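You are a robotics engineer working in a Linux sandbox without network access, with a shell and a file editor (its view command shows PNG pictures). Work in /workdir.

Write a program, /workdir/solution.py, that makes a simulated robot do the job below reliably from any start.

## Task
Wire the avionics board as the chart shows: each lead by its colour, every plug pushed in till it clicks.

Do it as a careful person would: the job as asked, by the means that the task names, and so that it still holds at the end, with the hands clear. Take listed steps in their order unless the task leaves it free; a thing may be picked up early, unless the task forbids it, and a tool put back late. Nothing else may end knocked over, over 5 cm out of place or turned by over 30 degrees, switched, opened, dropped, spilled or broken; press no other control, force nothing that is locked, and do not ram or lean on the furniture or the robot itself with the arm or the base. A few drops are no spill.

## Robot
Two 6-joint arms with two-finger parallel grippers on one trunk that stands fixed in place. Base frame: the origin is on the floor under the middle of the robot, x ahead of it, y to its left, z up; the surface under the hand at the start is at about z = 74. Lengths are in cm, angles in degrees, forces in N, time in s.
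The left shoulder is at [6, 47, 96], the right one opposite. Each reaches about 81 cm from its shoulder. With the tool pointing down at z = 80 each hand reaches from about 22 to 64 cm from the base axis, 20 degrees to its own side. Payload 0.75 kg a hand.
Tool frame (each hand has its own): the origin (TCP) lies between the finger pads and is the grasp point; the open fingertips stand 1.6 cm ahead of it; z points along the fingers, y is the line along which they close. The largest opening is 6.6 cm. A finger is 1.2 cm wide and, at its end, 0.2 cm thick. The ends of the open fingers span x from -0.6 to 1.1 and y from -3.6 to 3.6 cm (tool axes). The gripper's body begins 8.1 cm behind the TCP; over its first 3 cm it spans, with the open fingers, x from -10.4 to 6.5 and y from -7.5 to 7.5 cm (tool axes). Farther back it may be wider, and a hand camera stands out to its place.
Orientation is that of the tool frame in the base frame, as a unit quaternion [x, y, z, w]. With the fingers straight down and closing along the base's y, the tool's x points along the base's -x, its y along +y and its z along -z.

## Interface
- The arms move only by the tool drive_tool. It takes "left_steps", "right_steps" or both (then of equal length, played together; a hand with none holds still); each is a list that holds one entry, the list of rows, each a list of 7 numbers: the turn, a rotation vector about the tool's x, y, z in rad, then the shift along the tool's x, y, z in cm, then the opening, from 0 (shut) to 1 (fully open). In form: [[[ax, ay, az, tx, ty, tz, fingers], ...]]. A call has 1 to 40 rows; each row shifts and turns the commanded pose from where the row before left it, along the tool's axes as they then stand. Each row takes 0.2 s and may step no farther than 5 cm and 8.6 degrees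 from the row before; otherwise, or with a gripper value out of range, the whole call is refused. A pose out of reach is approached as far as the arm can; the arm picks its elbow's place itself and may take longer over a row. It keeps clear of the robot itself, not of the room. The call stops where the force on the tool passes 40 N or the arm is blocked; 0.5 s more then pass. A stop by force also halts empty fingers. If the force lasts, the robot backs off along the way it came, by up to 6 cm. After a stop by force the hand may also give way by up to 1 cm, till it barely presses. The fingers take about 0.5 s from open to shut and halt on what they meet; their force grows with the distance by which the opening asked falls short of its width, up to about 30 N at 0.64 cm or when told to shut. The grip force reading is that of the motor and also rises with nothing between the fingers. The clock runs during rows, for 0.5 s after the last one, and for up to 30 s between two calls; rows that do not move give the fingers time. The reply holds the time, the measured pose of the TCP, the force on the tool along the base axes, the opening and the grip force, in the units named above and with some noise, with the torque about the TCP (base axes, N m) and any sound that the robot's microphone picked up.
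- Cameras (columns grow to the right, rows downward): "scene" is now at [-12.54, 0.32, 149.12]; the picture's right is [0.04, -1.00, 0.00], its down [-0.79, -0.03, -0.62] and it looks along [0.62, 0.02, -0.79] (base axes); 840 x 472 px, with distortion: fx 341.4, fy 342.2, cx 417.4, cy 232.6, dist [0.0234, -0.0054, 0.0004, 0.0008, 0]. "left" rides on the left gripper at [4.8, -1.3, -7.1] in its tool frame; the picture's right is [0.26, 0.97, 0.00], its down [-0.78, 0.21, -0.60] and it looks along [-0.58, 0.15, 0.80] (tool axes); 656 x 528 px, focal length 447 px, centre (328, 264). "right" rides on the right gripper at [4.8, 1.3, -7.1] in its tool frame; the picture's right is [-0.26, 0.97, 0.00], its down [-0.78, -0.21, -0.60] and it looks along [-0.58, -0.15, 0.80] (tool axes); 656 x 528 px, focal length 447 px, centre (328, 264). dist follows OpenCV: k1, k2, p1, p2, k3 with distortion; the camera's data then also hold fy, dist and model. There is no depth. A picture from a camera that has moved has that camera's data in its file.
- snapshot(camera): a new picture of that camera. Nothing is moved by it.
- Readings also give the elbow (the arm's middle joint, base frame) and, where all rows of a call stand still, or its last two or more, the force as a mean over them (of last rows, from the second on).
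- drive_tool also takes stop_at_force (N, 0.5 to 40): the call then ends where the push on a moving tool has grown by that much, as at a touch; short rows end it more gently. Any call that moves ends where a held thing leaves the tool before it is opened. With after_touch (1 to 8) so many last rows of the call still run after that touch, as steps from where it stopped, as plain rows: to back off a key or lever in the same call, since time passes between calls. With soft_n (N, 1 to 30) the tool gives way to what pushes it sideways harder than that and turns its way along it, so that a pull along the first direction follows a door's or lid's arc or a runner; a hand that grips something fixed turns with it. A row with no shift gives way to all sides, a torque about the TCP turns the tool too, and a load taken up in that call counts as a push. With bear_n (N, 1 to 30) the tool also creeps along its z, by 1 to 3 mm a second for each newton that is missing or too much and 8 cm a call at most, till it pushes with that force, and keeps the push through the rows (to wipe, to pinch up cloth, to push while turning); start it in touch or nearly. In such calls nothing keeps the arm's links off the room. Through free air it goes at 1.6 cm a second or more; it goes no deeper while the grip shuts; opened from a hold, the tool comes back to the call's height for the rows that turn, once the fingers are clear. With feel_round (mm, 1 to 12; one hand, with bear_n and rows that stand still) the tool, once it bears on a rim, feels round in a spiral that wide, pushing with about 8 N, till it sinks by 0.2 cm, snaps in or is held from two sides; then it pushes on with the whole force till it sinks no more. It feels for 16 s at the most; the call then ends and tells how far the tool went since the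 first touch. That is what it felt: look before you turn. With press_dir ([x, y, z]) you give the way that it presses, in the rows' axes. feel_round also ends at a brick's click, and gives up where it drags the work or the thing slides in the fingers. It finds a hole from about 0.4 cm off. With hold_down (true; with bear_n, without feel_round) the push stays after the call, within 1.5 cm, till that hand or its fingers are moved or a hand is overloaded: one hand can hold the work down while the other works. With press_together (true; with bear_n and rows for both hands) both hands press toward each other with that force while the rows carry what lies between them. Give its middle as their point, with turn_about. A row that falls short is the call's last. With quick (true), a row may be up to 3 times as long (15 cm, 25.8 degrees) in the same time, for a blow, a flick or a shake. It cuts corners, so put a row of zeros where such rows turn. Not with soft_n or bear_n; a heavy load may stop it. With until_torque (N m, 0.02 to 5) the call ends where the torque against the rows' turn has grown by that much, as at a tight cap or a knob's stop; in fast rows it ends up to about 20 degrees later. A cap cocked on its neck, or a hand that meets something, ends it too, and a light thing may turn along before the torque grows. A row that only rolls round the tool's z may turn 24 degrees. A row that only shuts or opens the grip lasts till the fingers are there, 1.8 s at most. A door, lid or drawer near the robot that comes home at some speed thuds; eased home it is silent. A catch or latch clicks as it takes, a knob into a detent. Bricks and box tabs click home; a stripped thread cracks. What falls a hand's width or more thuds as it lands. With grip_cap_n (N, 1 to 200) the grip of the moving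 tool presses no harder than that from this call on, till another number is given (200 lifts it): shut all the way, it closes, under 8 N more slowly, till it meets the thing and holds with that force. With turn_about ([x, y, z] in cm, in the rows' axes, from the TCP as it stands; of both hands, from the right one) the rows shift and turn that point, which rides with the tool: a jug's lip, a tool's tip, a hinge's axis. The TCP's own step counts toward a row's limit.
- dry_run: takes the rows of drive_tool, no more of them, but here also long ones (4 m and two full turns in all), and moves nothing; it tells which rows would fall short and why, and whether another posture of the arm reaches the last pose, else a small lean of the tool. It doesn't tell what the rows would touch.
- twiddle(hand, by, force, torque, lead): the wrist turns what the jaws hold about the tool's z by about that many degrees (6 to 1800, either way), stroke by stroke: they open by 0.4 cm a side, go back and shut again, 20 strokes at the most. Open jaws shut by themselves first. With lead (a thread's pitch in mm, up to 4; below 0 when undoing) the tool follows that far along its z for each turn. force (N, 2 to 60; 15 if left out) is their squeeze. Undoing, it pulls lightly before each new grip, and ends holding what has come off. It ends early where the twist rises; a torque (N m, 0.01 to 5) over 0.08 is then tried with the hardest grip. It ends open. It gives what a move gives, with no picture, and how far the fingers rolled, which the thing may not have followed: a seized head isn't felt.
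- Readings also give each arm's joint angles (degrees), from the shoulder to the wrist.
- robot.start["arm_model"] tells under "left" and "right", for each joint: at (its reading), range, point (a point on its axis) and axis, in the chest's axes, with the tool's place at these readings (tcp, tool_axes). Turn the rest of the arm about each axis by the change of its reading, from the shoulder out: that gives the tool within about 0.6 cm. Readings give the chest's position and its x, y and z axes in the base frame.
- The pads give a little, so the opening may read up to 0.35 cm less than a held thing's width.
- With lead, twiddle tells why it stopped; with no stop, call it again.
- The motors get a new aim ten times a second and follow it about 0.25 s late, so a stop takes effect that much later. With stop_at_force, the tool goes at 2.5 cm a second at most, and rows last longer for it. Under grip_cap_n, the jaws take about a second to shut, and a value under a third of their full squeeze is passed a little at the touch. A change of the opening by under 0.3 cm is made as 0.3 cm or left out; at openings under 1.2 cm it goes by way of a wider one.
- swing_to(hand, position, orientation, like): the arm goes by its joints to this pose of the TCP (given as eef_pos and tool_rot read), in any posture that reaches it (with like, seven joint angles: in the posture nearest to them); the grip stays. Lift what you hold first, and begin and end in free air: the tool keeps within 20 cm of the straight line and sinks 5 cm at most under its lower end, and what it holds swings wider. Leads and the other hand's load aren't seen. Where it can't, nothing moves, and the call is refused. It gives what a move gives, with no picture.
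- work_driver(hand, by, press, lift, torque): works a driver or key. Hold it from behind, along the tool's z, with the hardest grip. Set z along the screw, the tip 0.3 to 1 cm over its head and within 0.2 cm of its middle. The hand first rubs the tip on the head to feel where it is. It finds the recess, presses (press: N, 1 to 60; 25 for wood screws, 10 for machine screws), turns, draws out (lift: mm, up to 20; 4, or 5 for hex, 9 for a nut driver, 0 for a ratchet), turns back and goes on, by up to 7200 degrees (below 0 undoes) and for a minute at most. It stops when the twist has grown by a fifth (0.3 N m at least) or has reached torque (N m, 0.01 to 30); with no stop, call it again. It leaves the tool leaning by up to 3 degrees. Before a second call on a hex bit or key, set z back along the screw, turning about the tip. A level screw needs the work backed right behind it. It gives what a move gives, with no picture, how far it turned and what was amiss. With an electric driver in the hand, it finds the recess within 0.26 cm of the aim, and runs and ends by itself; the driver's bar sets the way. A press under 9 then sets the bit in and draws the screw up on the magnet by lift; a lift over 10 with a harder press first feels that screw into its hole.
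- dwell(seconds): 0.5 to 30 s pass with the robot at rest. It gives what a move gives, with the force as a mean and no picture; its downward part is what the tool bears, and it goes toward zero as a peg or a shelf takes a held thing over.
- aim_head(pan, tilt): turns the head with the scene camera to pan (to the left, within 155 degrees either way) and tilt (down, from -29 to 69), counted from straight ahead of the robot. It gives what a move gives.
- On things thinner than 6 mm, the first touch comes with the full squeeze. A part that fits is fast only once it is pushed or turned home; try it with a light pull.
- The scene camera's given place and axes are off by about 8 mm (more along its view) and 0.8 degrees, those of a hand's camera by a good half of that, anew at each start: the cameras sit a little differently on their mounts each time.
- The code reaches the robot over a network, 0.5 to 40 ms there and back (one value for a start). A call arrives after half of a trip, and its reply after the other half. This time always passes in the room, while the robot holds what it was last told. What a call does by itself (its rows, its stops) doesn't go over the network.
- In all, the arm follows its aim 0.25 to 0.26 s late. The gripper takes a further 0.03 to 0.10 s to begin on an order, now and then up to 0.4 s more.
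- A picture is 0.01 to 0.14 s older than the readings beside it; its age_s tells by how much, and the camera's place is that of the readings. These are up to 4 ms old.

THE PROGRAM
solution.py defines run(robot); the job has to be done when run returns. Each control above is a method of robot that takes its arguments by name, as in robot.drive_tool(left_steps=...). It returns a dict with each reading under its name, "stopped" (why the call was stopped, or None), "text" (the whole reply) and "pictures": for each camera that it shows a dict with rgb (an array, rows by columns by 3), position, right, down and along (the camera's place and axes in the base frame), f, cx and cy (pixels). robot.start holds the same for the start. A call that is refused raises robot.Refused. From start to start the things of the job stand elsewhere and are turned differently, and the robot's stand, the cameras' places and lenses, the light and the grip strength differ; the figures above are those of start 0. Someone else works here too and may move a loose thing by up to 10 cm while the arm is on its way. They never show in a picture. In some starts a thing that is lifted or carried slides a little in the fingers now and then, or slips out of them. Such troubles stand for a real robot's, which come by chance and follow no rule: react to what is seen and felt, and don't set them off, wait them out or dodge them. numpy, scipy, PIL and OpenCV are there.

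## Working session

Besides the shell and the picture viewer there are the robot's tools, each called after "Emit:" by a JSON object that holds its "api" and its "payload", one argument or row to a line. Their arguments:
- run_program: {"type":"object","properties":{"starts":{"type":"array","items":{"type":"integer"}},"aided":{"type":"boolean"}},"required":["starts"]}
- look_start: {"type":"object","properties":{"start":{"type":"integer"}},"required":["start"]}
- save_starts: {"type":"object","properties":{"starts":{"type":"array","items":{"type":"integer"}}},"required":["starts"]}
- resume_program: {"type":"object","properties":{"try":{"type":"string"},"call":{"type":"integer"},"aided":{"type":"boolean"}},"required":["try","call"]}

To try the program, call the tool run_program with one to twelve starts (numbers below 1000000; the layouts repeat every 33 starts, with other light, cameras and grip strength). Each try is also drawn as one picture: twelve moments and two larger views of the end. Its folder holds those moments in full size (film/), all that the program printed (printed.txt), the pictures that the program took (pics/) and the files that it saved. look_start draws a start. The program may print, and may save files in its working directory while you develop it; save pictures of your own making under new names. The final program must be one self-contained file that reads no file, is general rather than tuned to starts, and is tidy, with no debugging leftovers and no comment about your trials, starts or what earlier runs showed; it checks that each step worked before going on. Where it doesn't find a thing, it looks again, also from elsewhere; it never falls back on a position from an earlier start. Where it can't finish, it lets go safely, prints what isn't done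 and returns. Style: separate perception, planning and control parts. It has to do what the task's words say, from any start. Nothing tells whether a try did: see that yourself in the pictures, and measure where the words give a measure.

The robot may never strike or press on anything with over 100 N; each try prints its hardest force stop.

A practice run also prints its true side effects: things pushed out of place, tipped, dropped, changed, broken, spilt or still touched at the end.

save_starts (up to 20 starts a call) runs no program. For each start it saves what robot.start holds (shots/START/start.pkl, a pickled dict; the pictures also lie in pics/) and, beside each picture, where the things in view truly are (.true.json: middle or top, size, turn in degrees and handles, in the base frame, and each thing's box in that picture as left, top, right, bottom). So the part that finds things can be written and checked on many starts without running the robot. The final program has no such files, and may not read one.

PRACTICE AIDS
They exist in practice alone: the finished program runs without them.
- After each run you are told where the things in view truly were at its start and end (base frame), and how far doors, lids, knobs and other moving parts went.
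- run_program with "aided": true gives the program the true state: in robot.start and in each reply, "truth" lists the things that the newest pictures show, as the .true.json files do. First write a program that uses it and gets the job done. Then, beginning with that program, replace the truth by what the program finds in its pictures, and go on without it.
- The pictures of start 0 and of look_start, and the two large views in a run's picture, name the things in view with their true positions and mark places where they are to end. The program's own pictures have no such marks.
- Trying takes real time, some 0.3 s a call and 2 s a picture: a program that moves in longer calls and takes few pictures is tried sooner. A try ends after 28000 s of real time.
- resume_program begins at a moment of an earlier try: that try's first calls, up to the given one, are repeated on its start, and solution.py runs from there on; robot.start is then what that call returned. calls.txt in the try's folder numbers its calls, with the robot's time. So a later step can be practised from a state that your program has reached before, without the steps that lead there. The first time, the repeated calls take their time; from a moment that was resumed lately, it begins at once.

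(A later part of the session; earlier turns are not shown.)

```bash
cd /workdir && sed -n 340,660p src/h_skills.py
```

```text
                   for plug in (seen.pose, blend(seen.pose, straight, 0.5))
                   for stance in self.hanging_grasps(side, plug, wanted.grip, [self.stance_now(OTHER[side])], azimuths)]
        return best_stance(options)

    def vantage(self, side, middle, azimuth):
        """A tool pose from which a hanging plug shows from above, and against the mat if may be; or None."""
        board, holder, options = self.calibration.board(), self.stance_now(OTHER[side]), []
        for turn, (tilt, distance) in product(range(-60, 61, 20), ((25, 23), (35, 22), (15, 27))):
            tool = self.viewing(side, middle, tool_axes(azimuth + turn, tilt), distance, 14)
            sight = middle - (tool @ self.calibration.mount(side))[:3, 3]
            ground = [middle + sight * (board[2, 3] - depth - middle[2]) / sight[2] for depth in (-2, 0, 2, 4)]
            bright = sum(floor_depth(board, place) == 0 or not 22 < place[0] < board[0, 3] + 16 for place in ground)
            options.append((self.planner.stance(side, tool, FULL_GAP, [holder]).cost + 2 * bright + 0.04 * abs(turn), tool))
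        return (cheapest(options) or (0, None))[1]

    def spot_hanging(self, side, expected, tool):
        """Finds the free end, from the side and from above; a flat plug's turn shows best from above."""
        views = [self.stand_off(tool, 10), self.vantage(side, expected.middle, azimuth_of(tool[:3, 2]))]
        for view in views if self.lead.plug.round else views[::-1]:
            if view is not None:
                self.arms[side].opening = 1.0
                self.travel({side: view})
                seen = self.watch_hanging(side, expected, [spread(2, (16, 16, 30))], 0.8, 0.66)
                if seen:
                    return seen
        raise Setback("the hanging plug is not to be seen")

    def watch_hanging(self, side, expected, widenings, tolerance, least):
        """A sighting of a hanging plug that agrees with the one before, so that it has stopped swinging; or None."""
        last, misses = expected if expected.mark else None, 0
        for pause in (0.5, 1.3, 0.8, 2.2, 1.7, 3.1, 2.5, 3.5):
            self.check_holds()
            seen = find_plug(self.hands.look(side), self.lead, expected, widenings, least)
            if seen and last and np.linalg.norm(seen.middle - last.middle) < tolerance:
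                return seen
            last, misses = seen or last, misses + (seen is None)
            if misses == 2:
                return None
            self.hands.wait(pause)
        raise Setback("the hanging plug doesn't come to rest")

    def take_hanging(self, side, seen, wanted, tool):
        """Closes in on a hanging plug, or on its cord, from near this tool pose, and takes it."""
        sink = UP * (CORD_GRIP[2] - PLUG_GRIP[2]) * wanted.by_cord
        self.arms[side].opening = 4 / FULL_GAP
        self.travel({side: shifted(self.stand_off(tool, 9), sink)})
        for distance, tolerance in ((4.5, 0.7), (0, 0.45))[:1 if wanted.by_cord else 2]:
            self.hands.move(side, shifted(self.stand_off(tool, distance), sink), speed=12)
            expected = Sighting(seen.pose, 4 * seen.covariance + spread(0.3, (2, 2, 6)), seen.mark)
            seen = self.watch_hanging(side, expected, [spread(0.9, (12, 12, 25))], tolerance, 0.6) or expected
            stance = self.grasp_for(side, seen, wanted, tool)
            if not seen.mark or stance is None or angle_between(stance.tool[:3, 2], tool[:3, 2]) > 50:
                raise Setback("the hanging plug is not where it can be taken")
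            tool = stance.tool
        self.hands.settle(side, tool, PINCH, 0.2, 3)
        self.close_on(side, Hold(inverse(self.hands.tool(side)) @ tool @ wanted.grip, wanted.by_cord))
        if not wanted.by_cord:
            self.measure_hold(side, self.hands.look(side))

    def take_over(self, helper, wanted):
        """With one end seated, takes the plug that dangles under the helper's fingers; the helper lets go."""
        hold, taker, anchor = self.holds[helper], OTHER[helper], self.anchors()[0]
        options = []
        for bearing, (radius, height), azimuth in product(range(90, 271, 30), ((9, 10), (5, 12)), range(20, 121, 20)):
            place = anchor + radius * heading(bearing) + height * UP
            stance = self.planner.stance(helper, hold.upright_tool(place, -azimuth * OUTWARD[helper]), CORD_WIDTH)
            if stance.cost < 15:
                cord = np.column_stack([np.linspace(anchor, place, 8)[:6], np.zeros(6)])
                for grasp in self.hanging_grasps(taker, stance.tool @ hold.grip, wanted.grip, [stance],
                                                 -OUTWARD[taker] * np.arange(0, 121, 20)):
                    if grasp.cost < np.inf:
                        options.append((stance.cost + grasp.cost + crowding(gap_between(grasp.balls, cord), -9, 3), stance.tool, grasp.tool))
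        best = cheapest(options)
        if best is None:
            raise Setback("no place to take the plug over")
        self.travel({helper: best[1]}, speed=15)
        self.arms[taker].opening = 4.5 / FULL_GAP
        self.travel({taker: self.stand_off(best[2], 9)})
        expected = Sighting(self.hands.tool(helper) @ hold.grip, spread(0.9, (8, 8, 25)))
        seen = self.watch_hanging(taker, expected, [spread(1.2, (16, 16, 30))], 0.8, 0.55)
        stance = seen and self.grasp_for(taker, seen, wanted, best[2], (0, -20, 20))
        if not stance:
            raise Setback("the plug under the other hand can't be taken")
        self.take_hanging(taker, seen, wanted, stance.tool)
        self.let_go(helper)
        self.rest(helper)

    def release_end(self, side):
        """With the lead in both hands, brings one hand under the other and lets its end hang."""
        keeper, hold = OTHER[side], self.holds[side]
        high, low = self.passing(keeper, grip_pose(PLUG_GRIP, SLANT))
        end = carry(self.free_end(high, self.holds[keeper]), CORD_END)
        low = shifted(low, end - carry(low, hold.cord_end()))
        if self.hands.tool(side)[2, 3] > self.hands.tool(keeper)[2, 3] - 8:
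            level = (high[2, 3] - low[2, 3]) / 2
            self.travel({keeper: shifted(high, [0, 7 * OUTWARD[keeper], -level]), side: shifted(low, [0, 7 * OUTWARD[side], level])})
        self.travel({keeper: high, side: low}, speed=12)
        self.let_go(side)

    # ---- plugging in

    def seatings(self, side, socket, grip, seated):
        """Stances with a plug in this grip home in the socket."""
        board = azimuth_of(self.calibration.board()[:3, 0])
        if self.lead.plug.round:
            grip = pose(frame_along(grip[:3, 2], [0, 1, 0]), grip[:3, 3])
        gap = Hold(grip).width(self.lead.plug) + 0.5
        for azimuth in range(-100, 101, 10) if self.lead.plug.round else (0, 180):
            tool = upright(self.calibration.socket(socket), board + azimuth) @ inverse(grip)
            yield self.planner.stance(side, tool, gap, seated=seated)

    def waiting_places(self, side, holds, working):
        """Costed poses in which a hand keeps its end near while the other works in the given stance."""
        hold, now = holds[side], self.hands.tool(side)[:3, 3]
        others = [working] + [self.planner.stance(working.side, shifted(working.tool, up * UP - back * working.tool[:3, 2]), 2)
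                              for up, back in ((7, 0), (1.5, 3.5))]
        anchor = carry(working.tool, holds[working.side].cord_end())
        rings = ((12, 8), (9, 11)) if hold.by_cord else ((14, 6), (12, 10))
        for bearing, (radius, height), azimuth in product(range(30, 211, 30), rings, range(-10, 111, 30)):
            place = anchor + radius * heading(bearing * OUTWARD[side]) + height * UP
            stance = self.planner.stance(side, hold.upright_tool(place, -azimuth * OUTWARD[side]), 1.2, others)
            yield stance.cost + 0.05 * np.linalg.norm(place - now), stance.tool

    def go_to_work(self, working, hold, tool):
        """Brings a hand to a pose near its working stance, and the other to rest or, with its end, to a place to wait."""
        side, other = working.side, OTHER[working.side]
        if other not in self.holds:
            return self.travel({side: tool, other: self.rest_pose(other)}, speed=15)
        places = sorted(self.waiting_places(other, {**self.holds, side: hold}, working), key=first)
        if places[0][0] == np.inf:
            raise Setback("no room for the other hand")
        self.travel({side: tool, other: places[0][1]}, speed=15)

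    def plug_in(self, side, socket):
        working = best_stance(self.seatings(side, socket, self.holds[side].grip, self.planner.seated))
        if working is None:
            raise Setback(f"the {side} hand can't get at {socket}")
        self.go_to_work(working, self.holds[side], shifted(working.tool, 7 * UP))
        self.push_home(side, socket, azimuth_of((working.tool @ self.holds[side].grip)[:3, 1]) - 90)
        self.let_go(side)
        self.rest(side)

    def tip_offset(self, side, socket):
        """Where the held plug's tip is, seen from the socket's mouth."""
        return carry(self.hands.tool(side) @ self.holds[side].grip, self.lead.plug.tip) - self.calibration.socket(socket)

    def tool_for_tip(self, side, socket, azimuth, offset):
        """The tool's pose with the held plug upright and its tip at an offset from the socket's mouth."""
        shoulder = self.calibration.socket(socket) + offset + self.lead.plug.tip
        return upright(shoulder, azimuth) @ inverse(self.holds[side].grip)

    def take_aim(self, side, socket, azimuth):
        """Brings the plug just over the socket, and sees where both truly are."""
        self.hands.move(side, self.tool_for_tip(side, socket, azimuth, 0.9 * UP), speed=10)
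        picture = self.hands.look(side)
        shown = self.measure_hold(side, picture, 0.75)
        if not self.calibration.observe(side, self.arms[side].q, picture, [socket], 1):
            self.calibration.observe(side, self.arms[side].q, picture, self.planner.free_sockets(), 2)
        for height in (5, 9):
            if not shown:
                self.hands.move(side, self.tool_for_tip(side, socket, azimuth, height * UP), speed=10)
                shown = self.measure_hold(side, self.hands.look(side))
        if not shown:
            raise Setback("the plug is not to be seen in the fingers")
        plug = self.lead.plug
        if self.planner.stance(side, self.tool_for_tip(side, socket, azimuth, 0.3 * UP - plug.tip), plug.width).cost == np.inf:
            raise Setback("the plug has shifted in the fingers")
        if self.tip_offset(side, socket)[2] > 2:
            self.hands.move(side, self.tool_for_tip(side, socket, azimuth, 0.9 * UP), speed=10)
        self.hands.settle(side, self.tool_for_tip(side, socket, azimuth, 0.25 * UP), carry(self.holds[side].grip, plug.tip), 0.13)

    def push_home(self, side, socket, azimuth):
        """From above the socket: pushes the plug in till it clicks."""
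        clicks = self.hands.clicks
        for radius in (0.16, 0.28, 0.38):
            self.take_aim(side, socket, azimuth)
            try:
                if self.feel_for_mouth(side, socket, azimuth, radius):
                    self.bear_down(side, socket, azimuth)
            except Setback as setback:
                print(f"{self.lead.colour} lead: {setback}")
            self.hands.relax(side)
            if self.hands.clicks > clicks:
                self.planner.seated[socket] = self.lead.plug
                return
            self.draw_out(side, socket)
        raise Setback(f"no click from {socket}")

    def feel_for_mouth(self, side, socket, azimuth, radius):
        """Slides the pin about under a light push. Tells whether it has sunk into the socket."""
        tip, lead_on = carry(self.holds[side].grip, self.lead.plug.tip), np.zeros(3)
        for spot in [np.zeros(3)] * 3 + [radius * heading(azimuth + a) for a in range(30, 360, 60)]:
            now = self.tip_offset(side, socket)
            slide = (spot - now) * [1, 1, 0] * (-0.2 < now[2] < 0.1)
            tool = self.tool_for_tip(side, socket, azimuth, spot + lead_on + UP * min(now[2], -0.1))
            self.hands.press(side, tool, tip, -6 * UP, slide)
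            now = self.tip_offset(side, socket)
            if now[2] < -0.36:
                return True
            lead_on = np.clip(lead_on + 0.4 * (spot - now) * [1, 1, 0], -0.25, 0.25)
        return False

    def bear_down(self, side, socket, azimuth):
        """With the pin in the socket: pushes harder and harder, easing any push from the side, and rocks a plug that jams."""
        plug, clicks = self.lead.plug, self.hands.clicks
        tip, entry, sideways = carry(self.holds[side].grip, plug.tip), self.tip_offset(side, socket) * [1, 1, 0], np.zeros(3)
        steps = [(10, 0, 0), (15, 0, 0), (20, 0, 0), (20, 0, 0), (22, 2, 0), (22, -2, 0), (22, 0, 2.5), (22, 0, -2.5),
                 (26, 3.5, 0), (26, -3.5, 0), (29, 0, 0)]
        for newtons, lean, nod in steps:
            offset = entry + self.tip_offset(side, socket) * UP
            pivot = pose(None, self.calibration.socket(socket) + offset)
            rock = pose(rotation(np.radians(lean) * heading(azimuth) + np.radians(nod) * heading(azimuth + 90)))
            tool = pivot @ rock @ inverse(pivot) @ self.tool_for_tip(side, socket, azimuth, offset)
            self.hands.press(side, tool, tip, sideways - newtons * UP)
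            now, felt = self.tip_offset(side, socket), self.arms[side].wrench[:3] * [1, 1, 0]
            if self.hands.clicks > clicks and (now[2] < 0.07 - plug.pin_length or nod):
                return
            if np.linalg.norm(now[:2]) > 0.5:
                raise Setback(f"the plug has slid off {socket}")
            sideways = np.clip(sideways + 0.7 * felt * ramp(np.linalg.norm(felt), 4, 8), -12, 12)

    def draw_out(self, side, socket):
        """Pulls the held plug straight up, rocking it if need be, till its pin is clear of the socket."""
        start, tip = self.hands.tool(side), carry(self.holds[side].grip, self.lead.plug.tip)
        for newtons, lean in ((5, 0), (10, 0), (15, 0), (18, 2), (18, -2), (22, 0), (26, 3), (26, -3), (32, 0)):
            if self.tip_offset(side, socket)[2] < -0.1:
                rock = pose(rotation(np.radians(lean) * np.cross(self.holds[side].grip[:3, 2], [0, 1, 0])))
                tool = shifted(start, (self.hands.tool(side) - start)[:3, 3] * UP) @ pose(None, tip) @ rock @ pose(None, -tip)
                self.hands.press(side, tool, tip, newtons * UP)
        self.hands.relax(side)
        self.check_holds()
        if self.tip_offset(side, socket)[2] < -0.1:
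            raise Setback(f"the plug is stuck in {socket}")
        self.hands.move(side, shifted(self.hands.tool(side), 2 * UP), speed=8)

    def unplug(self, socket, hold, working):
        """Takes a seated plug in the given stance and pulls it out."""
        side, plug = working.side, self.lead.plug
        self.arms[side].opening = (hold.width(plug) + 1) / FULL_GAP
        self.go_to_work(working, hold, self.drawn_back(working.tool, 1.3))
        self.hands.move(side, self.drawn_back(working.tool, 0.6), speed=10)
        seen = find_plug(self.hands.look(side), self.lead, Sighting(working.tool @ hold.grip, spread(0.2, 1.5)))
        if seen is None:
            raise Setback(f"the plug in {socket} is not to be seen")
        tool = shifted(working.tool, seen.middle - carry(working.tool @ hold.grip, MIDDLE))
        self.hands.settle(side, tool, PINCH, 0.12)
        self.close_on(side, Hold(inverse(self.hands.tool(side)) @ tool @ hold.grip))
        try:
            self.draw_out(side, socket)
        except Setback:
            if side in self.holds:
                self.hands.relax(side)
                self.let_go(side)
            raise
        del self.planner.seated[socket]
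        self.hands.move(side, shifted(self.hands.tool(side), 4 * UP), speed=10)
        self.measure_hold(side, self.hands.look(side))

    # ---- looking the work over, and giving up

    def open_holes(self, side):
        """The sockets that show empty from above though a plug has clicked in them."""
        board = self.calibration.board()[:3, 3]
        stance = best_stance(
            self.planner.stance(side, self.viewing(side, board + [0, 5 * OUTWARD[side], 0], tool_axes(-turn * OUTWARD[side], tilt), 30, 12), FULL_GAP)
            for turn in (0, 20, 40) for tilt in (-10, 5))
        if stance is None:
            return []
        self.arms[side].opening = 1.0
        self.travel({side: stance.tool})
        picture, empty = self.hands.look(side), []
        self.rest(side)
        spots = picture.on_level(dark_spots(picture), board[2])
        for lead, name in ((lead, name) for lead in CHART for name in lead.sockets if name in self.planner.seated):
            mouth = self.calibration.socket(name)
            if (np.linalg.norm(spots - mouth, axis=1) < 0.5).any():
                if find_plug(picture, lead, Sighting(upright(mouth, 0), spread(0.3, 2))) is None:
                    empty.append(name)
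        return empty

    def laying_ways(self, side):
        """Costed ways to put a held end down: the tool's poses, from above to the last."""
        hold, board, anchors = self.holds[side], self.calibration.board(), self.anchors()
        if anchors:
            places = [(anchors[0] + 11 * heading(bearing), bearing) for bearing in range(0, 360, 30)]
        else:
            places = [(np.array([x, board[1, 3] + aside * OUTWARD[side], 0]), 180) for x in (30, 35) for aside in (27, 33, 39)]
        for (place, bearing), turn, height in product(places, range(-150, 181, 30), (0.8, 2, 5)):
            floor_z = board[2, 3] - floor_depth(board, place)
            last = self.level_tool(lying_pose((*place[:2], floor_z + height), heading(bearing + turn), hold.across), hold.grip, floor_z)
            raised = pose(tool_axes(azimuth_of(last[:3, 1]) - 90, 10), last[:3, 3] + [17, 0, 20])
            way = [shifted(last, 5 * UP), last] if anchors else [shifted(raised, 9 * UP), raised, last]
            cost = self.planner.stance(side, last, 3).cost + 3 * last[2, 3] + abs(turn) / 15
            if cost < np.inf:
                yield cost + self.planner.stance(side, way[0], 3).cost / 2, way

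    def lay_down(self):
        """Lays the lead out on the mat, away from its edge; or, with one end seated, lowers the other. Then lets go."""
        if len(self.holds) == 2:
            self.release_end(min(SIDES, key=lambda side: self.hands.tool(side)[2, 3]))
        for side in list(self.holds):
            self.rest(OTHER[side])
            best = cheapest(self.laying_ways(side))
            if best:
                self.travel({side: best[1][0]}, speed=15, smooth=True)
                for tool in best[1][1:]:
                    self.hands.move(side, tool, speed=8)
            self.let_go(side)
```

```bash
cd /workdir && cat src/i_job.py; cat dbg.py full.py keys.py; cat build.sh rep.sh sh.sh
```

```text
# =============================================================================
# The job
# =============================================================================

@dataclass
class Plan:
    """Which hand plugs into which socket first, and how each hand has to hold the lead for that."""
    cost: float
    side: str
    socket: str
    holds: dict


class Job(Skills):
    """Decides each next step from what is in the hands and in the sockets."""
    NEW_GRIP_COST, TAKE_OVER_COST, SWAP_COST, FAIR_GRASP_COST = 25, 12, 2, 30
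    MOST_STEPS, MOST_SETBACKS = 40, 10
    # Places to look for a lead, nearest first: x, and the distance aside from the board's middle.
    LOOKOUTS = (((39, 27), (39, 40)), ((27, 22), (27, 42), (54, 27), (54, 44)), ((28, 6), (42, 8), (40, 54)))

    def __init__(self, robot):
        super().__init__(robot)
        self.surveys, self.failed_grasps, self.stalls = {}, [], 0

    def open_sockets(self):
        return [name for name in self.lead.sockets if name not in self.planner.seated]

    # ---- choosing

    def new_holds(self, by_cord=False):
        point, slant = (CORD_GRIP, CORD_SLANT) if by_cord else (PLUG_GRIP, SLANT)
        return [Hold(grip_pose(point, slant, across), by_cord) for across in ([False] if self.lead.plug.round else [False, True])]

    def possible_holds(self, side, new):
        """Costed holds: the new ones that the hand could take, and the one of their kind that it has."""
        present = self.holds.get(side)
        kept = [(0, present)] if present and present.by_cord == new[0].by_cord else []
        return kept + [(self.NEW_GRIP_COST * bool(present), hold) for hold in new]

    def taking_over(self, helping, side, socket, seated):
        """The cheapest hold for a socket that a hand can take from a helper, whom it has to meet face to face."""
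        holds = [(self.TAKE_OVER_COST, new) for new in self.new_holds() if new.across == helping.across]
        return self.easiest_seating(side, socket, holds, seated)

    def easiest_seating(self, side, socket, holds, seated):
        """The cheapest of the costed holds for a socket: cost, hold and stance."""
        options = ((cost + stance.cost, hold, stance) for cost, hold in holds for stance in self.seatings(side, socket, hold.grip, seated))
        return cheapest(options) or (np.inf, None, None)

    def plan(self):
        options = []
        lower = min(SIDES, key=lambda side: self.hands.tool(side)[2, 3] if side in self.holds else 0)
        for (socket, second), side in product(permutations(self.lead.sockets), SIDES):
            other, then = OTHER[side], {**self.planner.seated, socket: self.lead.plug}
            cost, hold, stance = self.easiest_seating(side, socket, self.possible_holds(side, self.new_holds()), self.planner.seated)
            if stance is None:
                continue
            cost += self.SWAP_COST * (side != lower)
            shared = self.easiest_seating(other, second, self.possible_holds(other, self.new_holds()), then)[:2]
            alone = [(extra + self.taking_over(cord, side, second, then)[0], cord)
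                     for extra, cord in self.possible_holds(other, self.new_holds(by_cord=True)) if shared[0] > self.TAKE_OVER_COST]
            options += [(cost + more, stance, socket, {side: hold, other: helping}) for more, helping in (shared, *alone)]
        best = Plan(np.inf, None, None, None)
        for cost, stance, socket, holds in sorted(options, key=first):
            if cost < best.cost:
                cost += min(waiting for waiting, _ in self.waiting_places(OTHER[stance.side], holds, stance))
                if cost < best.cost:
                    best = Plan(cost, stance.side, socket, holds)
        if best.cost == np.inf:
            raise Setback("the hands can't get at the sockets")
        return best

    def lying_options(self, picture):
        for sighting in lying_plugs(picture, self.lead, self.calibration.board()):
            failures = sum(np.linalg.norm(place - sighting.middle) < 2 for place in self.failed_grasps)
            doubt = 40 * ramp(sighting.mark, 0.9, 0.6) + 8 * clutter(picture, self.lead, sighting) + 12 * failures
            for side in SIDES:
                yield doubt + min(grasp[0] for grasp in self.table_grasps(side, sighting)), side, sighting

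    def fetch(self):
        """Finds the lead and takes the plug that is easiest to get at."""
        options = []
        for places in self.LOOKOUTS:
            for lookout in product(SIDES, places):
                if lookout not in self.surveys:
                    self.surveys[lookout] = self.survey(lookout[0], *lookout[1])
                if self.surveys[lookout] is not None:
                    options += self.lying_options(self.surveys[lookout])
            best = cheapest(options)
            if best and best[0] < self.FAIR_GRASP_COST:
                break
        if best is None:
            raise Setback("the lead is not to be seen")
        self.failed_grasps.append(best[2].middle)
        self.take_from_table(best[1], best[2])

    # ---- doing

    def start_afresh(self):
        """Pulls out the end that is seated, to have the whole lead in hand again."""
        socket = next(name for name in self.lead.sockets if name in self.planner.seated)
        others = {name: plug for name, plug in self.planner.seated.items() if name != socket}
        best = cheapest(self.easiest_seating(side, socket, [(0, new) for new in self.new_holds()], others)
                        for side in SIDES if side not in self.holds)
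        if best is None:
            return self.lay_down() if self.holds else self.give_up()
        self.unplug(socket, *best[1:])

    @staticmethod
    def give_up():
        raise Setback("the hands can't get at the sockets")

    def finish_second_end(self, socket):
        for side, hold in self.holds.items():
            if self.stalls < 3 and hold.by_cord:
                wanted = self.taking_over(hold, OTHER[side], socket, self.planner.seated)[1]
                if wanted:
                    return self.take_over(side, wanted)
            elif self.stalls < 3 and self.easiest_seating(side, socket, [(0, hold)], self.planner.seated)[1]:
                return self.plug_in(side, socket)
        self.start_afresh()

    def next_step(self):
        self.check_holds()
        sockets = self.open_sockets()
        if len(sockets) == 1:
            return self.finish_second_end(sockets[0])
        if not self.holds:
            return self.fetch()
        plan = self.plan()
        if len(self.holds) == 1:
            holder = next(iter(self.holds))
            return self.lay_down() if self.stalls > 3 else self.pass_free_end(holder, plan.holds[OTHER[holder]])
        for side in reversed(list(self.holds)):
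            if plan.holds[side] is not self.holds[side] or (self.stalls > 2 and side == plan.side):
                return self.release_end(side)
        self.plug_in(plan.side, plan.socket)

    def recover(self):
        """Takes the push off, and gets the empty hands out of the way."""
        self.surveys.clear()
        for side in SIDES:
            self.hands.relax(side)
        self.forget_lost_holds()
        for side in SIDES:
            tool = self.hands.tool(side)
            if side not in self.holds:
                self.hands.set_gap(side, max(self.arms[side].gap, 2))
                if tool[2, 3] < self.rest_pose(side)[2, 3] - 3:
                    self.hands.move(side, self.drawn_back(tool), speed=10)
                self.rest(side)

    def wire(self, lead):
        """Plugs in both ends of a lead. Tells whether that worked."""
        self.lead, self.failed_grasps = lead, []
        self.stalls, setbacks, shaken = 0, 0, False
        for _ in range(self.MOST_STEPS):
            self.planner.whim = min(6, 2 * self.stalls)
            try:
                if shaken:
                    shaken = False
                    self.recover()
                if not self.open_sockets() or setbacks > self.MOST_SETBACKS:
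                    break
                self.next_step()
                self.stalls = 0
            except Setback as setback:
                print(f"{lead.colour} lead: {setback}")
                self.stalls, setbacks, shaken = self.stalls + 1, setbacks + 1, True
        self.empty_hands()
        return not self.open_sockets()

    def empty_hands(self):
        self.planner.whim = 0
        try:
            self.lay_down()
        except Setback:
            for side in self.holds:
                self.hands.set_gap(side, 3)
            self.holds.clear()

    def unfinished(self):
        return [lead for lead in CHART if any(name not in self.planner.seated for name in lead.sockets)]

    def look_over(self):
        """Clears the hands away, and forgets the plugs that turn out to be no longer in their sockets."""
        try:
            self.recover()
            for side in SIDES:
                for name in self.open_holes(side):
                    del self.planner.seated[name]
        except Setback as setback:
            print(f"Looking the board over: {setback}")


def run(robot):
    job = Job(robot)
    for _ in range(3):
        try:
            job.get_ready()
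            break
        except Setback as setback:
            print(f"Getting ready: {setback}")
    else:
        print("Not done: no lead is plugged in.")
        return
    for _ in range(2):
        leads = job.unfinished()
        for lead in leads:
            job.wire(lead)
        if leads:
            job.look_over()
    for lead in job.unfinished():
        print(f"Not done: the {lead.colour} lead.")

# ---- debugging hooks (development only)
import pickle, time, traceback
np.set_printoptions(precision=2, suppress=True, linewidth=200)
LOG = []; D = {'n': 0, 't': 0, 'truth': None, 'calls': 0}; OUT = open('dbg.txt', 'w')
_print = print; T0 = time.time()
def say(*a): _print('%5.0f c%d' % (D['t'], D['calls']), *a, file=OUT, flush=True)
def print(*a): say('!!', *a)
class Spy:
    def __init__(s, robot): s._r = robot; s.start = robot.start; s.Refused = robot.Refused
    def __getattr__(s, name):
        f = getattr(s._r, name)
        def call(**kw):
            if time.time() - T0 > D.get('limit', 3300): raise TimeoutError('real time is up')
            r = f(**kw); D['calls'] += 1; D['t'] = r.get('t', D['t'])
            if name == 'snapshot':
                D['n'] += 1; D['truth'] = r.get('truth'); p = r['pictures'][kw['camera']]
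                D['meta'] = {k: v for k, v in p.items() if k != 'rgb'}; D['cam'] = kw['camera']
            else:
                ex = [l for l in r['text'].split('\n') if l and not l.startswith(("stops so far", 't:', 'left_', 'right_', 'chest', 'head ', 'left joints', 'right joints'))]
                if ex: say('>>', ' | '.join(ex)[:230])
                LOG.append(('call', D['calls'], name, {k: v for k, v in r.items() if k not in ('pictures', 'truth', 'text')}))
            return r
        return call
_read = Arm.read
def read(s, reply):
    c, q0, dr = s.commanded, s.q, s.driven.copy(); _read(s, reply)
    if c is not None: LOG.append(('arm', D['calls'], s.side, dict(cmd=c, q0=q0, q=s.q, after=s.commanded, driven=dr, pressing=s.pressing, w=s.wrench, J=s.chain.jacobian(s.q)[1])))
Arm.read = read
_look = Hands.look
def look(s, side):
    p = _look(s, side); p.n = D['n']; p.truth = D['truth']; p.call = D['calls']
    LOG.append(('look', D['n'], dict(side=side, call=D['calls'], meta=D['meta'], pose=p.pose, gains=s.gains[side], mount=s.calibration.mount(side), gap=s.arms[side].gap, q=s.arms[side].q, truth=D['truth'], board=s.calibration.board(), tool=s.tool(side))))
    return p
Hands.look = look
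def true_plug(p, lead, middle):
    ts = [t for t in (p.truth or []) if t['name'] == lead.colour + ' plug']
    return min(ts, key=lambda t: np.linalg.norm(np.array(t['centre']) - middle), default=None)
_find = find_plug
def find_plug(p, lead, expected, *a):
    s = _find(p, lead, expected, *a); LOG.append(('find', p.n, lead.colour, (expected.pose, expected.covariance), s and (s.pose, s.covariance, s.mark), a))
    if s is None: say('  pic', p.n, 'NO', lead.colour, 'expected', expected.middle); return s
    c = carry(s.pose, (lead.plug.tip + CORD_END) / 2); t = true_plug(p, lead, c)
    say('  pic', p.n, 'mark %.2f' % s.mark, 'at', s.middle, 'moved', s.middle - expected.middle, 'tilt %.0f' % angle_between(s.pose[:3, 2], -UP),
        '' if lead.plug.round else 'roll %.0f' % np.degrees(twist_between(expected.pose, s.pose)[5]), *(('err', c - t['centre'], t['tilt']) if t else ()))
    return s
_lying = lying_plugs
def lying_plugs(p, lead, z):
    f = _lying(p, lead, z)
    for s in f: LOG.append(('find', p.n, lead.colour, (s.pose, s.covariance), (s.pose, s.covariance, s.mark)))
    if f: say('  pic', p.n, 'lying', *[(s.middle[:2].round(1).tolist(), round(azimuth_of(s.pose[:3, 2])), round(s.mark, 2), round(float(clutter(p, lead, s)), 1)) for s in f])
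    return f
_observe = Calibration.observe
def observe(s, side, q, p, names, least):
    before = inverse(s.tool(side, q)) @ s.board(); n = _observe(s, side, q, p, names, least)
    at = [*SOCKETS[names[0]], 0] if len(names) == 1 else [0, 0, 0]
    if least < 5 or n < 5: say('  pic', p.n, side, 'sockets', n, 'shift', s.tool(side, q)[:3, :3] @ (carry(inverse(s.tool(side, q)) @ s.board(), at) - carry(before, at)))
    return n
Calibration.observe = observe
_close = Skills.close_on
def close_on(s, side, hold):
    try: _close(s, side, hold)
    finally: say('  closed', side, s.arms[side].gap, 'grip', carry(hold.grip, CORD_GRIP if hold.by_cord else PLUG_GRIP), 'slant %.0f' % angle_between(hold.grip[:3, 2], UP), 'az %.0f' % azimuth_of(s.hands.tool(side)[:3, 2]), 'across' * bool(hold.across))
Skills.close_on = close_on
_measure = Skills.measure_hold
def measure_hold(s, side, p, *a):
    ok = _measure(s, side, p, *a); g = s.holds[side].grip; say('  hold', side, ok, carry(g, PLUG_GRIP), 'slant %.0f' % angle_between(g[:3, 2], UP), 'gap', s.arms[side].gap); return ok
Skills.measure_hold = measure_hold
_settle = Hands.settle
def settle(s, side, tool, point, *a):
    c = D['calls']; _settle(s, side, tool, point, *a); LOG.append(('settle', D['calls'] - c, carry(s.tool(side), point) - carry(tool, point)))
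    if a and a[0] < .18: say('  settled', D['calls'] - c, carry(s.tool(side), point) - carry(tool, point), 'az %.0f' % azimuth_of(tool[:3, 2]), 'q', np.degrees(s.arms[side].q).round())
Hands.settle = settle
_press = Hands.press
def press(s, side, tool, point, newtons, *a):
    def tip(): return min((carry(s.tool(side), point) - s.calibration.socket(n) for n in SOCKETS), key=np.linalg.norm)
    b = tip()
    try: _press(s, side, tool, point, newtons, *a)
    finally: say('  press', np.round(newtons), 'tip', tip(), 'F', s.arms[side].wrench[:3].round(), 'gap', s.arms[side].gap)
Hands.press = press
def trace(name):
    f = getattr(Job, name)
    def g(s, *a):
        say(name.upper(), s.lead and s.lead.colour, *[x for x in a if isinstance(x, (str, int))], *['cord' if x.by_cord else 'across' if x.across else 'plug' for x in a if isinstance(x, Hold)]); r = f(s, *a)
        if name == 'plan': say('  plan %.1f' % r.cost, r.side, r.socket, {k: 'cord' * h.by_cord + ('across' if h.across else 'plug' * (not h.by_cord)) for k, h in r.holds.items()})
        return r
    setattr(Job, name, g)
for name in ('take_from_table', 'pass_free_end', 'take_over', 'release_end', 'plug_in', 'plan', 'recover', 'lay_down', 'unplug'):
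    if hasattr(Job, name): trace(name)
def dump(k=None, name='log.pkl'):
    st = k and dict(state=k.calibration.state, cov=k.calibration.covariance, mounts=k.calibration.mounts, gains=k.hands.gains, wall=k.planner and k.planner.wall_y)
    pickle.dump((LOG, st), open(name, 'wb'))
def scene(k): k.hands.snapshot('scene'); say('  pic', D['n'], 'scene')
def overview(k):
    for side in SIDES[1:]:
        k.arms[side].opening = 1.0
        k.travel({side: k.viewing(side, k.calibration.board()[:3, 3] + 3 * UP, tool_axes(-20 * OUTWARD[side], 15), 32, 10)}); say('  pic', k.hands.look(side).n, 'overview'); k.rest(side)
def run(robot):
    k = Job(Spy(robot)); t0 = time.time()
    try:
        k.get_ready(); say('board', k.calibration.state[:4], 'wall', k.planner.wall_y)
        for _ in range(2):
            leads = k.unfinished()
            for lead in leads:
                say('RESULT', lead.colour, k.wire(lead)); scene(k)
            if leads: k.look_over()
        say('UNFINISHED', [l.colour for l in k.unfinished()])
    except Exception: say(traceback.format_exc())
    finally: dump(k); say('real', time.time() - t0)
KEYS = {(34.2, 8.41, 100.46): 0, (34.13, 8.52, 100.75): 1, (35.06, 2.85, 96.99): 2, (35.06, 2.87, 97.06): 3, (34.49, 7.09, 97.06): 4, (27.56, 8.54, 107.82): 5, (28.65, 2.75, 103.9): 6, (34.68, 5.91, 97.04): 7, (35.1, 2.62, 99.69): 8, (28.48, 4.75, 105.71): 9, (34.96, 3.8, 97.02): 10, (28.13, 6.43, 105.94): 11, (35.12, 1.33, 96.92): 12, (34.53, 7.09, 103.81): 13, (35.19, -0.33, 96.98): 14, (34.89, 4.41, 99.07): 15, (28.44, 4.9, 104.54): 16, (34.98, 3.47, 96.96): 17, (28.73, -1.43, 97.04): 18, (28.4, 4.94, 105.46): 19, (33.79, 10.04, 102.84): 20, (28.12, 6.56, 105.06): 21, (35.01, 3.14, 97.0): 22, (28.04, 6.76, 105.19): 23, (34.62, 6.63, 103.41): 24, (34.75, 5.24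, 100.0): 25, (35.21, -1.13, 96.89): 26, (34.42, 7.69, 100.69): 27, (35.18, -0.49, 96.95): 28, (34.44, 7.38, 99.87): 29, (34.96, 4.25, 99.49): 30, (35.05, 3.08, 96.99): 31, (34.38, 7.74, 97.09): 32}
def start_number(robot): return min(KEYS.items(), key=lambda kv: np.linalg.norm(np.array(kv[0]) - robot.start["left_eef_pos"]))[1]
#!/bin/bash
# build.sh [extra files]: concatenates the sources into solution.py
cd /workdir; cat src/[0a-y]_*.py "$@" > solution.py; python -m py_compile solution.py
#!/bin/bash
# rep.sh RUN: setbacks and results of each start
for d in runs/$1_start*; do echo "== ${d#runs/} ok: $(grep -c 'RESULT.*True' $d/dbg.txt) $(grep 'RESULT.*False' $d/dbg.txt | awk '{print $4}' | tr '\n' ' ')"; grep -E "!!|Error|thud|leant" $d/dbg.txt | sed 's/  */ /g; s/ c[0-9]* / /; s/!! //; s/ lead:/:/; s/a move was stopped: stopped in row/stop/; s/(the readings.*//; s/; the commanded.*//' | cut -c1-${2:-100}; done
#!/bin/bash
# sh.sh RUN START t0 t1 : log lines between two sim times
awk -v a=$3 -v b=$4 '$1>=a&&$1<=b' runs/$1_start$2/dbg.txt | grep -v '>> stops so far' | sed 's/  */ /g; s/ | stops so far.*//; s/\[ /[/g; s/ \]/]/g' | cut -c1-${5:-150}
```

```bash
cd /workdir && cat ed.py; cat t37.py; cat aims.py; cat fake.py; ./rep.sh 016 110
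```

```text
def sub(f, old, new):
    f='/workdir/'+f; s=open(f).read(); assert s.count(old)==1,(f,old,s.count(old)); open(f,'w').write(s.replace(old,new))
def between(f, a, b, new):
    f='/workdir/'+f; s=open(f).read(); i=s.index(a); j=s.index(b,i) if b else len(s); open(f,'w').write(s[:i]+new+s[j:])
exec(open('aims.py').read())
A=aims('016'); ims=[]; t0=time.time(); res=[]
for a in A:
    R=get(a['run']); p=R.pic(a['pic']); B=R.looks[a['pic']]['board']; plug=[l for l in CHART if l.colour==a['colour']][0].plug
    E=B@pose(None,[*SOCKETS[a['socket']],0]); px=find_mouth(p,plug,E)
    a['off']=None if px is None else carry(inverse(E),p.on_level(px,B[2,3]))
    sp=p.on_level(dark_spots(p),B[2,3]); d=carry(inverse(E),sp); a['old']=d[np.argmin(np.linalg.norm(d,axis=1))] if len(d) and np.linalg.norm(d,axis=1).min()<.9 else None
    odd=a["off"] is None or a["old"] is None
    if odd:
        im=rectified(a,1.3,0.02)
        if px is not None: cv2.polylines(im,[np.int32(cv2.convexHull(np.float32((65-(plug.mouth+a['off'])[:,1::-1]/.02)*8)))],True,(0,255,255),1,cv2.LINE_AA,3)
        if a['old'] is not None: cv2.drawMarker(im,tuple(int(v) for v in 65-a['old'][1::-1]/.02),(0,0,255),cv2.MARKER_CROSS,7)
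        cv2.putText(im,'%s.%d'%(a['run'][9:],a['pic']),(2,12),0,.42,(0,0,255)); ims.append((abs(azimuth_of(R.looks[a['pic']]['tool'][:3,2]))>150 and px is not None,im))
print(len(A),len(ims),(time.time()-t0)/len(A),'none',sum(a['off'] is None for a in A),'old none',sum(a['old'] is None for a in A))
D=np.array([a['off']-a['old'] for a in A if a['off'] is not None and a['old'] is not None]); print(np.median(abs(D),0))
pickle.dump(A,open('aims.pkl','wb'))
grid([im for k,im in ims if not k][:60]+[im for k,im in ims if k][::4],12)
exec(open('dev.py').read())
import re
def aims(run):
    """each take_aim picture: run, pic, lead colour, side, socket, later presses"""
    out=[]
    for d in sorted(glob.glob('runs/%s_start*'%run)):
        L=open(d+'/dbg.txt').read().split('\n'); cur=None; last=None
        for l in L:
            w=l.split()
            if len(w)>3 and w[2]=='PLUG_IN': cur=(w[3],w[4],' '.join(w[5:])); last=None
            elif len(w)>2 and re.fullmatch('[A-Z_]{4,}',w[2]): cur=None
            elif cur and ' sockets ' in l and (last is None or last['pic']!=int(w[3])):
                last=dict(run=d[5:],pic=int(w[3]),colour=cur[0],side=cur[1],socket=cur[2],n=int(w[6]),tips=[],snap=False,t=float(w[0])); out.append(last)
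            elif cur and last and ' press ' in l:
                last['tips'].append(np.array(re.search(r'tip \[(.*?)\]',l).group(1).split(),float))
            elif cur and last and 'snap' in l: last['snap']=True
    return out
RUNS={}
def get(name):
    if name not in RUNS: RUNS[name]=Run(name)
    return RUNS[name]
def rectified(a,half=1.5,step=0.02):
    R=get(a['run']); p=R.pic(a['pic']); B=R.looks[a['pic']]['board']
    g=np.arange(-half,half,step); X,Y=np.meshgrid(-g,-g,indexing='ij')
    P=carry(B,np.stack([X+SOCKETS[a['socket']][0],Y+SOCKETS[a['socket']][1],0*X],-1))
    return sample(p.rgb,p.project(P))[:,:,::-1].clip(0,255).astype('u1').copy()
# kinematic stand-in for the robot: catches plain programming and planning errors before a real run
exec(open('dev.py').read())
N=int(sys.argv[2]); d=load(f'shots/{N}/start.pkl')
class Fake:
    start=d
    class Refused(Exception): pass
    def __init__(s): s.r={k:v for k,v in d.items() if k!='pictures'}; s.r['stopped']=None; s.r['text']=''; s.ch={h:Chain(d['arm_model'][h],pose(None,[0,0,96])) for h in SIDES}; s.M={h:inverse(read_tool(d,h))@Picture(d['pictures'][h]).pose for h in SIDES}
    def snapshot(s,camera):
        p=dict(d['pictures'][camera])
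        if camera in SIDES: T=read_tool(s.r,camera)@s.M[camera]; p.update(right=T[:3,0],down=T[:3,1],along=T[:3,2],position=T[:3,3])
        return {'pictures':{camera:p}}
    def aim_head(s,**k): return s.r
    def dwell(s,**k): return s.r
    def drive_tool(s,**k):
        for h in SIDES:
            if h+'_steps' in k:
                T=read_tool(s.r,h); q=np.radians(s.r[h+'_joint angles']); m=s.ch[h].moving; assert len(k[h+'_steps'][0])<=40
                for w in k[h+'_steps'][0]: T=nudged(T,np.r_[w[3:6],w[:3]]); q[m]=s.ch[h].solve(T,q[m])
                s.r[h+'_eef_pos']=T[:3,3]; s.r[h+'_tool_rot']=Rotation.from_matrix(T[:3,:3]).as_quat(); s.r[h+'_joint angles']=np.degrees(q); s.r[h+'_finger_gap']=w[6]*6.6 or GAP[h]
        s.r['t']+=.5+.2*len(k.get('left_steps',k.get('right_steps'))[0]); s.r['heard']='snap'
        return dict(s.r)
Arm.LAG_BACK=Arm.LAG_FORTH=np.zeros(6)
Calibration.observe=lambda *a:9
fit_fingers=lambda p,m,g:(m,spread(.01,.01))
colour_gains=lambda *a:np.ones(3)
find_plug=lambda p,l,e,*a:Sighting(e.pose,spread(.1,2),1)
if len(sys.argv)>3: CHART=tuple(next(l for l in CHART if l.colour==c) for c in sys.argv[3].split(','))
TAG=sys.argv[4] if len(sys.argv)>4 else ''
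exec(open('keys.py').read()); start_number=lambda r:N; clutter=lambda *a:0
lying_plugs=lambda p,l,z:[Sighting(pose(frame_along([-1,0,0],[0,-1,0]),(27,32 if l.colour in 'orange yellow white black' else -40,74.6)),spread(.1,2),1)]
exec(open('dbg.py').read().replace("'dbg.txt'","'fake/%d%s.txt'"%(N,TAG)).replace("pickle.dump((LOG, st), open(name, 'wb'))","pass")); GAP={}
_c=Skills.close_on
def c_(s,side,hold): GAP[side]=hold.width(s.lead.plug)-.15; _c(s,side,hold)
Skills.close_on=c_
exec(open(sys.argv[1]).read()); t=time.time(); run(Fake()); print('cpu',time.time()-t)
== 016_start0 ok: 5 
 626 purple: the hanging plug is not where it can be taken
 653 purple: the right fingers closed to 1.81 cm
 673 purple: the hanging plug is not where it can be taken
 779 purple: the hanging plug is not where it can be taken
 802 purple: the hanging plug is not where it can be taken
 827 purple: the plug under the other hand can't be taken
 907 purple: no click from TILT SENSOR
 958 purple: no click from TILT SENSOR
 1018 purple: no click from TILT SENSOR
 if time.time() - T0 > D.get('limit', 3300): raise TimeoutError('real time is up')
TimeoutError: real time is up
== 016_start1 ok: 7 
 256 yellow: stop 4 (right hand): the force on the tool passed its limit at 40 N 
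 494 white: no click from RADIO
 556 white: no click from RADIO
 678 white: no click from RECEIVER
 799 purple: the lead has slipped from the right hand
 841 purple: the hanging plug is not where it can be taken
 1270 black: a push was stopped: stopped in row 3 (left hand): the force on the tool passed its limit at 42 N 
 1275 black: no click from LOGIC V
 1297 black: a push was stopped: stopped in row 3 (left hand): the force on the tool passed its limit at 43 N 
 if time.time() - T0 > D.get('limit', 3300): raise TimeoutError('real time is up')
TimeoutError: real time is up
== 016_start10 ok: 8 
== 016_start11 ok: 8 purple 
 374 white: the plug isn't where it was
 596 purple: the hanging plug is not where it can be taken
 626 purple: the hanging plug is not where it can be taken
 647 purple: the plug under the other hand can't be taken
 714 purple: the plug under the other hand can't be taken
 742 purple: the hanging plug is not where it can be taken
 767 purple: the hanging plug is not where it can be taken
 822 purple: the plug under the other hand can't be taken
 842 purple: the plug under the other hand can't be taken
 866 purple: the plug under the other hand can't be taken
 945 purple: the plug under the other hand can't be taken
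 959 purple: the plug under the other hand can't be taken
 1246 purple: the plug under the other hand can't be taken
 1274 purple: the right fingers closed to 1.83 cm
== 016_start17 ok: 8 
 476 white: a push was stopped: stopped in row 3 (left hand): the force on the tool passed its limit at 42 N 
 591 purple: the hanging plug is not where it can be taken
 672 purple: no click from SENSOR
== 016_start18 ok: 8 
== 016_start2 ok: 8 
== 016_start23 ok: 8 
 773 black: the plug isn't where it was
== 016_start4 ok: 6 white 
 494 white: no click from RECEIVER
 544 white: no click from RECEIVER
 592 white: no click from RECEIVER
 664 white: no click from RECEIVER
 716 white: no click from RECEIVER
 765 white: no click from RECEIVER
 856 white: no click from RECEIVER
 907 white: no click from RECEIVER
 960 white: no click from RECEIVER
 1068 white: no click from RECEIVER
 1121 white: no click from RECEIVER
 if time.time() - T0 > D.get('limit', 3300): raise TimeoutError('real time is up')
TimeoutError: real time is up
== 016_start6 ok: 7 white 
 394 white: the plug isn't where it was
 548 white: no click from RECEIVER
 599 white: no click from RECEIVER
 646 white: no click from RECEIVER
 718 white: no click from RECEIVER
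 766 white: no click from RECEIVER
 821 white: no click from RECEIVER
 971 white: no click from RECEIVER
 1026 white: no click from RECEIVER
 1113 white: no click from RECEIVER
 1163 white: no click from RECEIVER
 if time.time() - T0 > D.get('limit', 3300): raise TimeoutError('real time is up')
TimeoutError: real time is up
== 016_start8 ok: 4 
 496 white: no click from RADIO
 583 white: no click from RECEIVER
 629 white: no click from RECEIVER
 678 white: no click from RECEIVER
 764 white: no click from RECEIVER
 811 white: no click from RECEIVER
 857 white: no click from RECEIVER
 924 white: no click from RECEIVER
 if time.time() - T0 > D.get('limit', 3300): raise TimeoutError('real time is up')
TimeoutError: real time is up
== 016_start9 ok: 4 white 
 542 white: no click from RECEIVER
 596 white: no click from RECEIVER
 647 white: no click from RECEIVER
 723 white: no click from RECEIVER
 774 white: no click from RECEIVER
 828 white: no click from RECEIVER
 930 white: no click from RECEIVER
 982 white: no click from RECEIVER
 1060 white: no click from RECEIVER
 1108 white: no click from RECEIVER
 1160 white: no click from RECEIVER
 if time.time() - T0 > D.get('limit', 3300): raise TimeoutError('real time is up')
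TimeoutError: real time is up
```

```bash
cd /workdir && cat t33.py; cat t35.py; cat t36.py; cat t29.py; cat dev.py
```

```text
exec(open('dev.py').read())
import re
for d in sorted(glob.glob('runs/016_start*'))+sorted(glob.glob('runs/015_start*')):
    name=d[5:]
    try: R=Run(name)
    except Exception as e: print(name,'nolog'); continue
    L=open(d+'/dbg.txt').read().split('\n'); out=[]
    idx=[i for i,l in enumerate(L) if 'PLUG_IN white' in l or 'PLUG_IN purple' in l]
    for i in idx:
        j=next((k for k in range(i+1,len(L)) if re.search(r'c\d+ [A-Z_]{4,}',L[k])),len(L))
        seg=L[i:j]; w=L[i].split(); col,side,sock=w[3],w[4],' '.join(w[5:])
        pics=[int(l.split()[3]) for l in seg if ' pic ' in l and 'mark' in l]
        az=[re.search(r'az (-?\d+)',l).group(1) for l in seg if 'settled' in l]
        gap=[l.split()[-1] for l in seg if 'press' in l]
        snap=any('snap' in l for l in seg); n=sum('press' in l for l in seg)
        tr=None
        if pics:
            lk=R.looks[pics[0]]; f=[x for x in R.finds if x[0]==pics[0]][0]
            ts=[t for t in lk['truth'] or [] if t['name']==col+' plug']
            if ts: t=min(ts,key=lambda t:np.linalg.norm(np.array(t['centre'])-f[3][0][:3,3])); tr=t
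        out.append(f"{col[0]}:{side[0]}:{sock[:4]}:az{az[0] if az else '?'}:{'A' if gap and float(gap[0])<1.2 else 'W'}:T{tr and round(tr.get('turn',999))}:{'OK' if snap else 'x'}{n}")
    print(name,' '.join(out))
print(tr)
exec(open('aims.py').read())
A=aims('016')
for a in A:
    if a['colour'] not in('white','purple') or not a['tips']: continue
    R=get(a['run']); T=R.looks[a['pic']]['tool']; az=azimuth_of(T[:3,2])
    if abs(az)>150: continue
    tips=np.array(a['tips']); sunk=np.flatnonzero(tips[:,2]<-0.36)
    f=lambda v:'(%.2f %.2f %.2f)'%tuple(v)
    print(a['run'][9:],a['pic'],a['side'][0],a['socket'][:5],'az%.0f'%az,'n',a['n'],'first',f(tips[0]),'span x %.2f %.2f y %.2f %.2f'%(tips[:,0].min(),tips[:,0].max(),tips[:,1].min(),tips[:,1].max()) if not len(sunk) else 'SUNK %d %s'%(sunk[0],f(tips[sunk[0]])), 'last z %.2f'%tips[-1,2],'ok' if a['snap'] else '')
exec(open('aims.py').read())
A=aims('016'); rows=[]
for a in A:
    R=get(a['run']); lk=R.looks[a['pic']]; f=[x for x in R.finds if x[0]==a['pic']]
    if not f or f[0][3] is None or a['n']!=1: continue
    plug=[l for l in CHART if l.colour==a['colour']][0].plug
    c=carry(f[0][3][0],(plug.tip+CORD_END)/2)
    ts=[t for t in lk['truth'] or [] if t['name']==a['colour']+' plug' and np.linalg.norm(np.array(t['centre'])-c)<1.5]
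    if not ts: continue
    B=lk['board']; est=carry(B,[*SOCKETS[a['socket']],0])
    true0=np.array([min((38.3,43.3,48.3),key=lambda v:abs(v-B[0,3])),min((-4,-9,-14),key=lambda v:abs(v-B[1,3])),77.2])
    tr=true0+[*SOCKETS[a['socket']],0]
    l=[l for l in open('runs/'+a['run']+'/dbg.txt') if ' pic %d '%a['pic'] in l and 'sockets' in l][0]
    shift=np.array(re.search(r'shift \[(.*?)\]',l).group(1).split(),float)
    err=(c-est-shift)-(np.array(ts[0]['centre'])-tr)
    az=azimuth_of(lk['tool'][:3,2]); e=np.array([err@heading(az),err@heading(az+90),err[2]])
    kind='jack' if plug is JACK else 'barrel' if plug is BARREL else 'across' if lk['gap']<1.2 else 'wide180' if abs(az)>150 else 'wide'
    rows.append((kind,a['side'],a['run'],e,shift,angle_between(f[0][3][0][:3,2],-UP),ts[0]['tilt']))
for kind in ('jack','barrel','wide','across','wide180'):
    for side in SIDES:
        E=np.array([r[3] for r in rows if r[:2]==(kind,side)])
        if len(E): print(kind,side,len(E),'mean',E.mean(0),'sd',E.std(0),'tilt est/true',np.mean([r[5:] for r in rows if r[:2]==(kind,side)],0))
for run in sorted({r[2] for r in rows}):
    print(run,*[np.mean([r[3] for r in rows if r[2]==run and r[1]==s and r[0]=='jack'],0) for s in SIDES])
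from dev import *
ims=[]
for a in sys.argv[3:]:
    st,ns=a.split(':'); r=Run('%s_start%s'%(sys.argv[1],st)+'/'*0) if 0 else None
    r=Run.__new__(Run); Run.__init__(r,'%s_start%s'%(sys.argv[1],st))
    for n in ns.split(','):
        im=r.show(int(n)); cv2.putText(im,'s'+st,(90,25),0,.9,(0,0,255),2); ims.append(im)
cols=int(sys.argv[2]); grid(ims,cols,min(1,1500/cols/656))
import pickle,glob,json,sys,os,time
for f in sorted(glob.glob('/workdir/src/[0a-y]_*.py')): exec(compile(open(f).read(),f,'exec'))
np.set_printoptions(precision=2,suppress=True,linewidth=160)
def load(f): return pickle.load(open(f,'rb'))
def bgr(pic): return pic.rgb[:,:,::-1].clip(0,255).astype('u1').copy()
def draw_outline(im,pic,parts,T,col=(0,0,255),s=1):
    P,N,k=outline(pic,parts,T,120)
    for u in pic.pixels(carry(T,P)):
        if np.abs(u).max()<3000: cv2.circle(im,tuple(int(a) for a in (u+.5)*s*16-8),8,col,-1,cv2.LINE_AA,4)
def read_tool(r,h): return pose(Rotation.from_quat(r[h+'_tool_rot']).as_matrix(),r[h+'_eef_pos'])
def grid(ims,cols,scale=1,out='v/m.png'):
    ims=[cv2.resize(i,None,fx=scale,fy=scale,interpolation=cv2.INTER_AREA) for i in ims]
    H=max(i.shape[0] for i in ims);W=max(i.shape[1] for i in ims)
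    ims=[np.pad(i,((0,H-i.shape[0]),(0,W-i.shape[1]),(0,0))) for i in ims]
    ims+=[ims[0]*0]*(-len(ims)%cols)
    cv2.imwrite(out,np.vstack([np.hstack(ims[i:i+cols]) for i in range(0,len(ims),cols)]))
class Run:
    def __init__(s,name):
        s.dir='runs/'+name; s.log,s.st=load(s.dir+'/log.pkl')
        s.looks={e[1]:e[2] for e in s.log if e[0]=='look'}; s.finds=[e[1:5] for e in s.log if e[0]=='find']; s.find_args=[e[5] if len(e)>5 else () for e in s.log if e[0]=='find']
        s.files=[f for f in sorted(glob.glob(s.dir+'/pics/*.png'),key=lambda f:int(os.path.basename(f).split('_')[0])) if not os.path.basename(f).startswith('000')]
    def raw(s,n): return cv2.imread(s.files[n-1])
    def pic(s,n):
        L=s.looks[n]; p=Picture({**L['meta'],'rgb':s.raw(n)[:,:,::-1]},L['gains']); p.pose=L['pose']; hide_fingers(p,L['mount'],L['gap']); return p
    def show(s,n,mask=False):
        if n not in s.looks: im=s.raw(n); im=cv2.resize(im[60:324,256:584],None,fx=2,fy=2,interpolation=cv2.INTER_CUBIC)
        else:
            p=s.pic(n); im=bgr(p)
            if mask: im[cv2.morphologyEx(p.hidden,cv2.MORPH_GRADIENT,np.ones((2,2)))>0]=(0,255,255)
            for m,col,e,r in s.finds:
                if m==n:
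                    plug=[l for l in CHART if l.colour==col][0].plug
                    draw_outline(im,p,plug.parts,inverse(p.pose)@(r[0] if r else e[0]),(255,255,0) if r else (255,0,255))
            P=carry(inverse(p.pose)@s.looks[n]['board'],[(*v,0) for v in SOCKETS.values()])
            for u in p.pixels(P[P[:,2]>3]): cv2.drawMarker(im,tuple(int(a) for a in np.rint(u)),(0,0,255),cv2.MARKER_CROSS,7)
            im=im[::-1,::-1].copy()
        cv2.putText(im,str(n),(5,25),0,.9,(0,0,255),2); return im
def scatter(x,y,c=None,title='',W=250,H=300,ylim=None):
    im=np.full((H,W,3),255,'u1'); x0,x1=x.min(),x.max(); y0,y1=ylim or (y.min(),y.max())
    X=lambda v:int(10+(v-x0)/(x1-x0+1e-9)*(W-20)); Y=lambda v:int(H-10-(v-y0)/(y1-y0+1e-9)*(H-35))
    cv2.line(im,(X(0),0),(X(0),H),(180,)*3); cv2.line(im,(0,Y(0)),(W,Y(0)),(180,)*3)
    for i in range(len(x)): cv2.circle(im,(X(x[i]),Y(y[i])),1,(0,0,0) if c is None else (0,0,255) if c[i]>0 else (255,0,0),-1)
    cv2.putText(im,f'{title} x{x0:.1f}..{x1:.1f} y{y0:.1f}..{y1:.1f}',(2,14),0,.42,(0,90,0)); cv2.rectangle(im,(0,0),(W-1,H-1),(0,0,0)); return im
```

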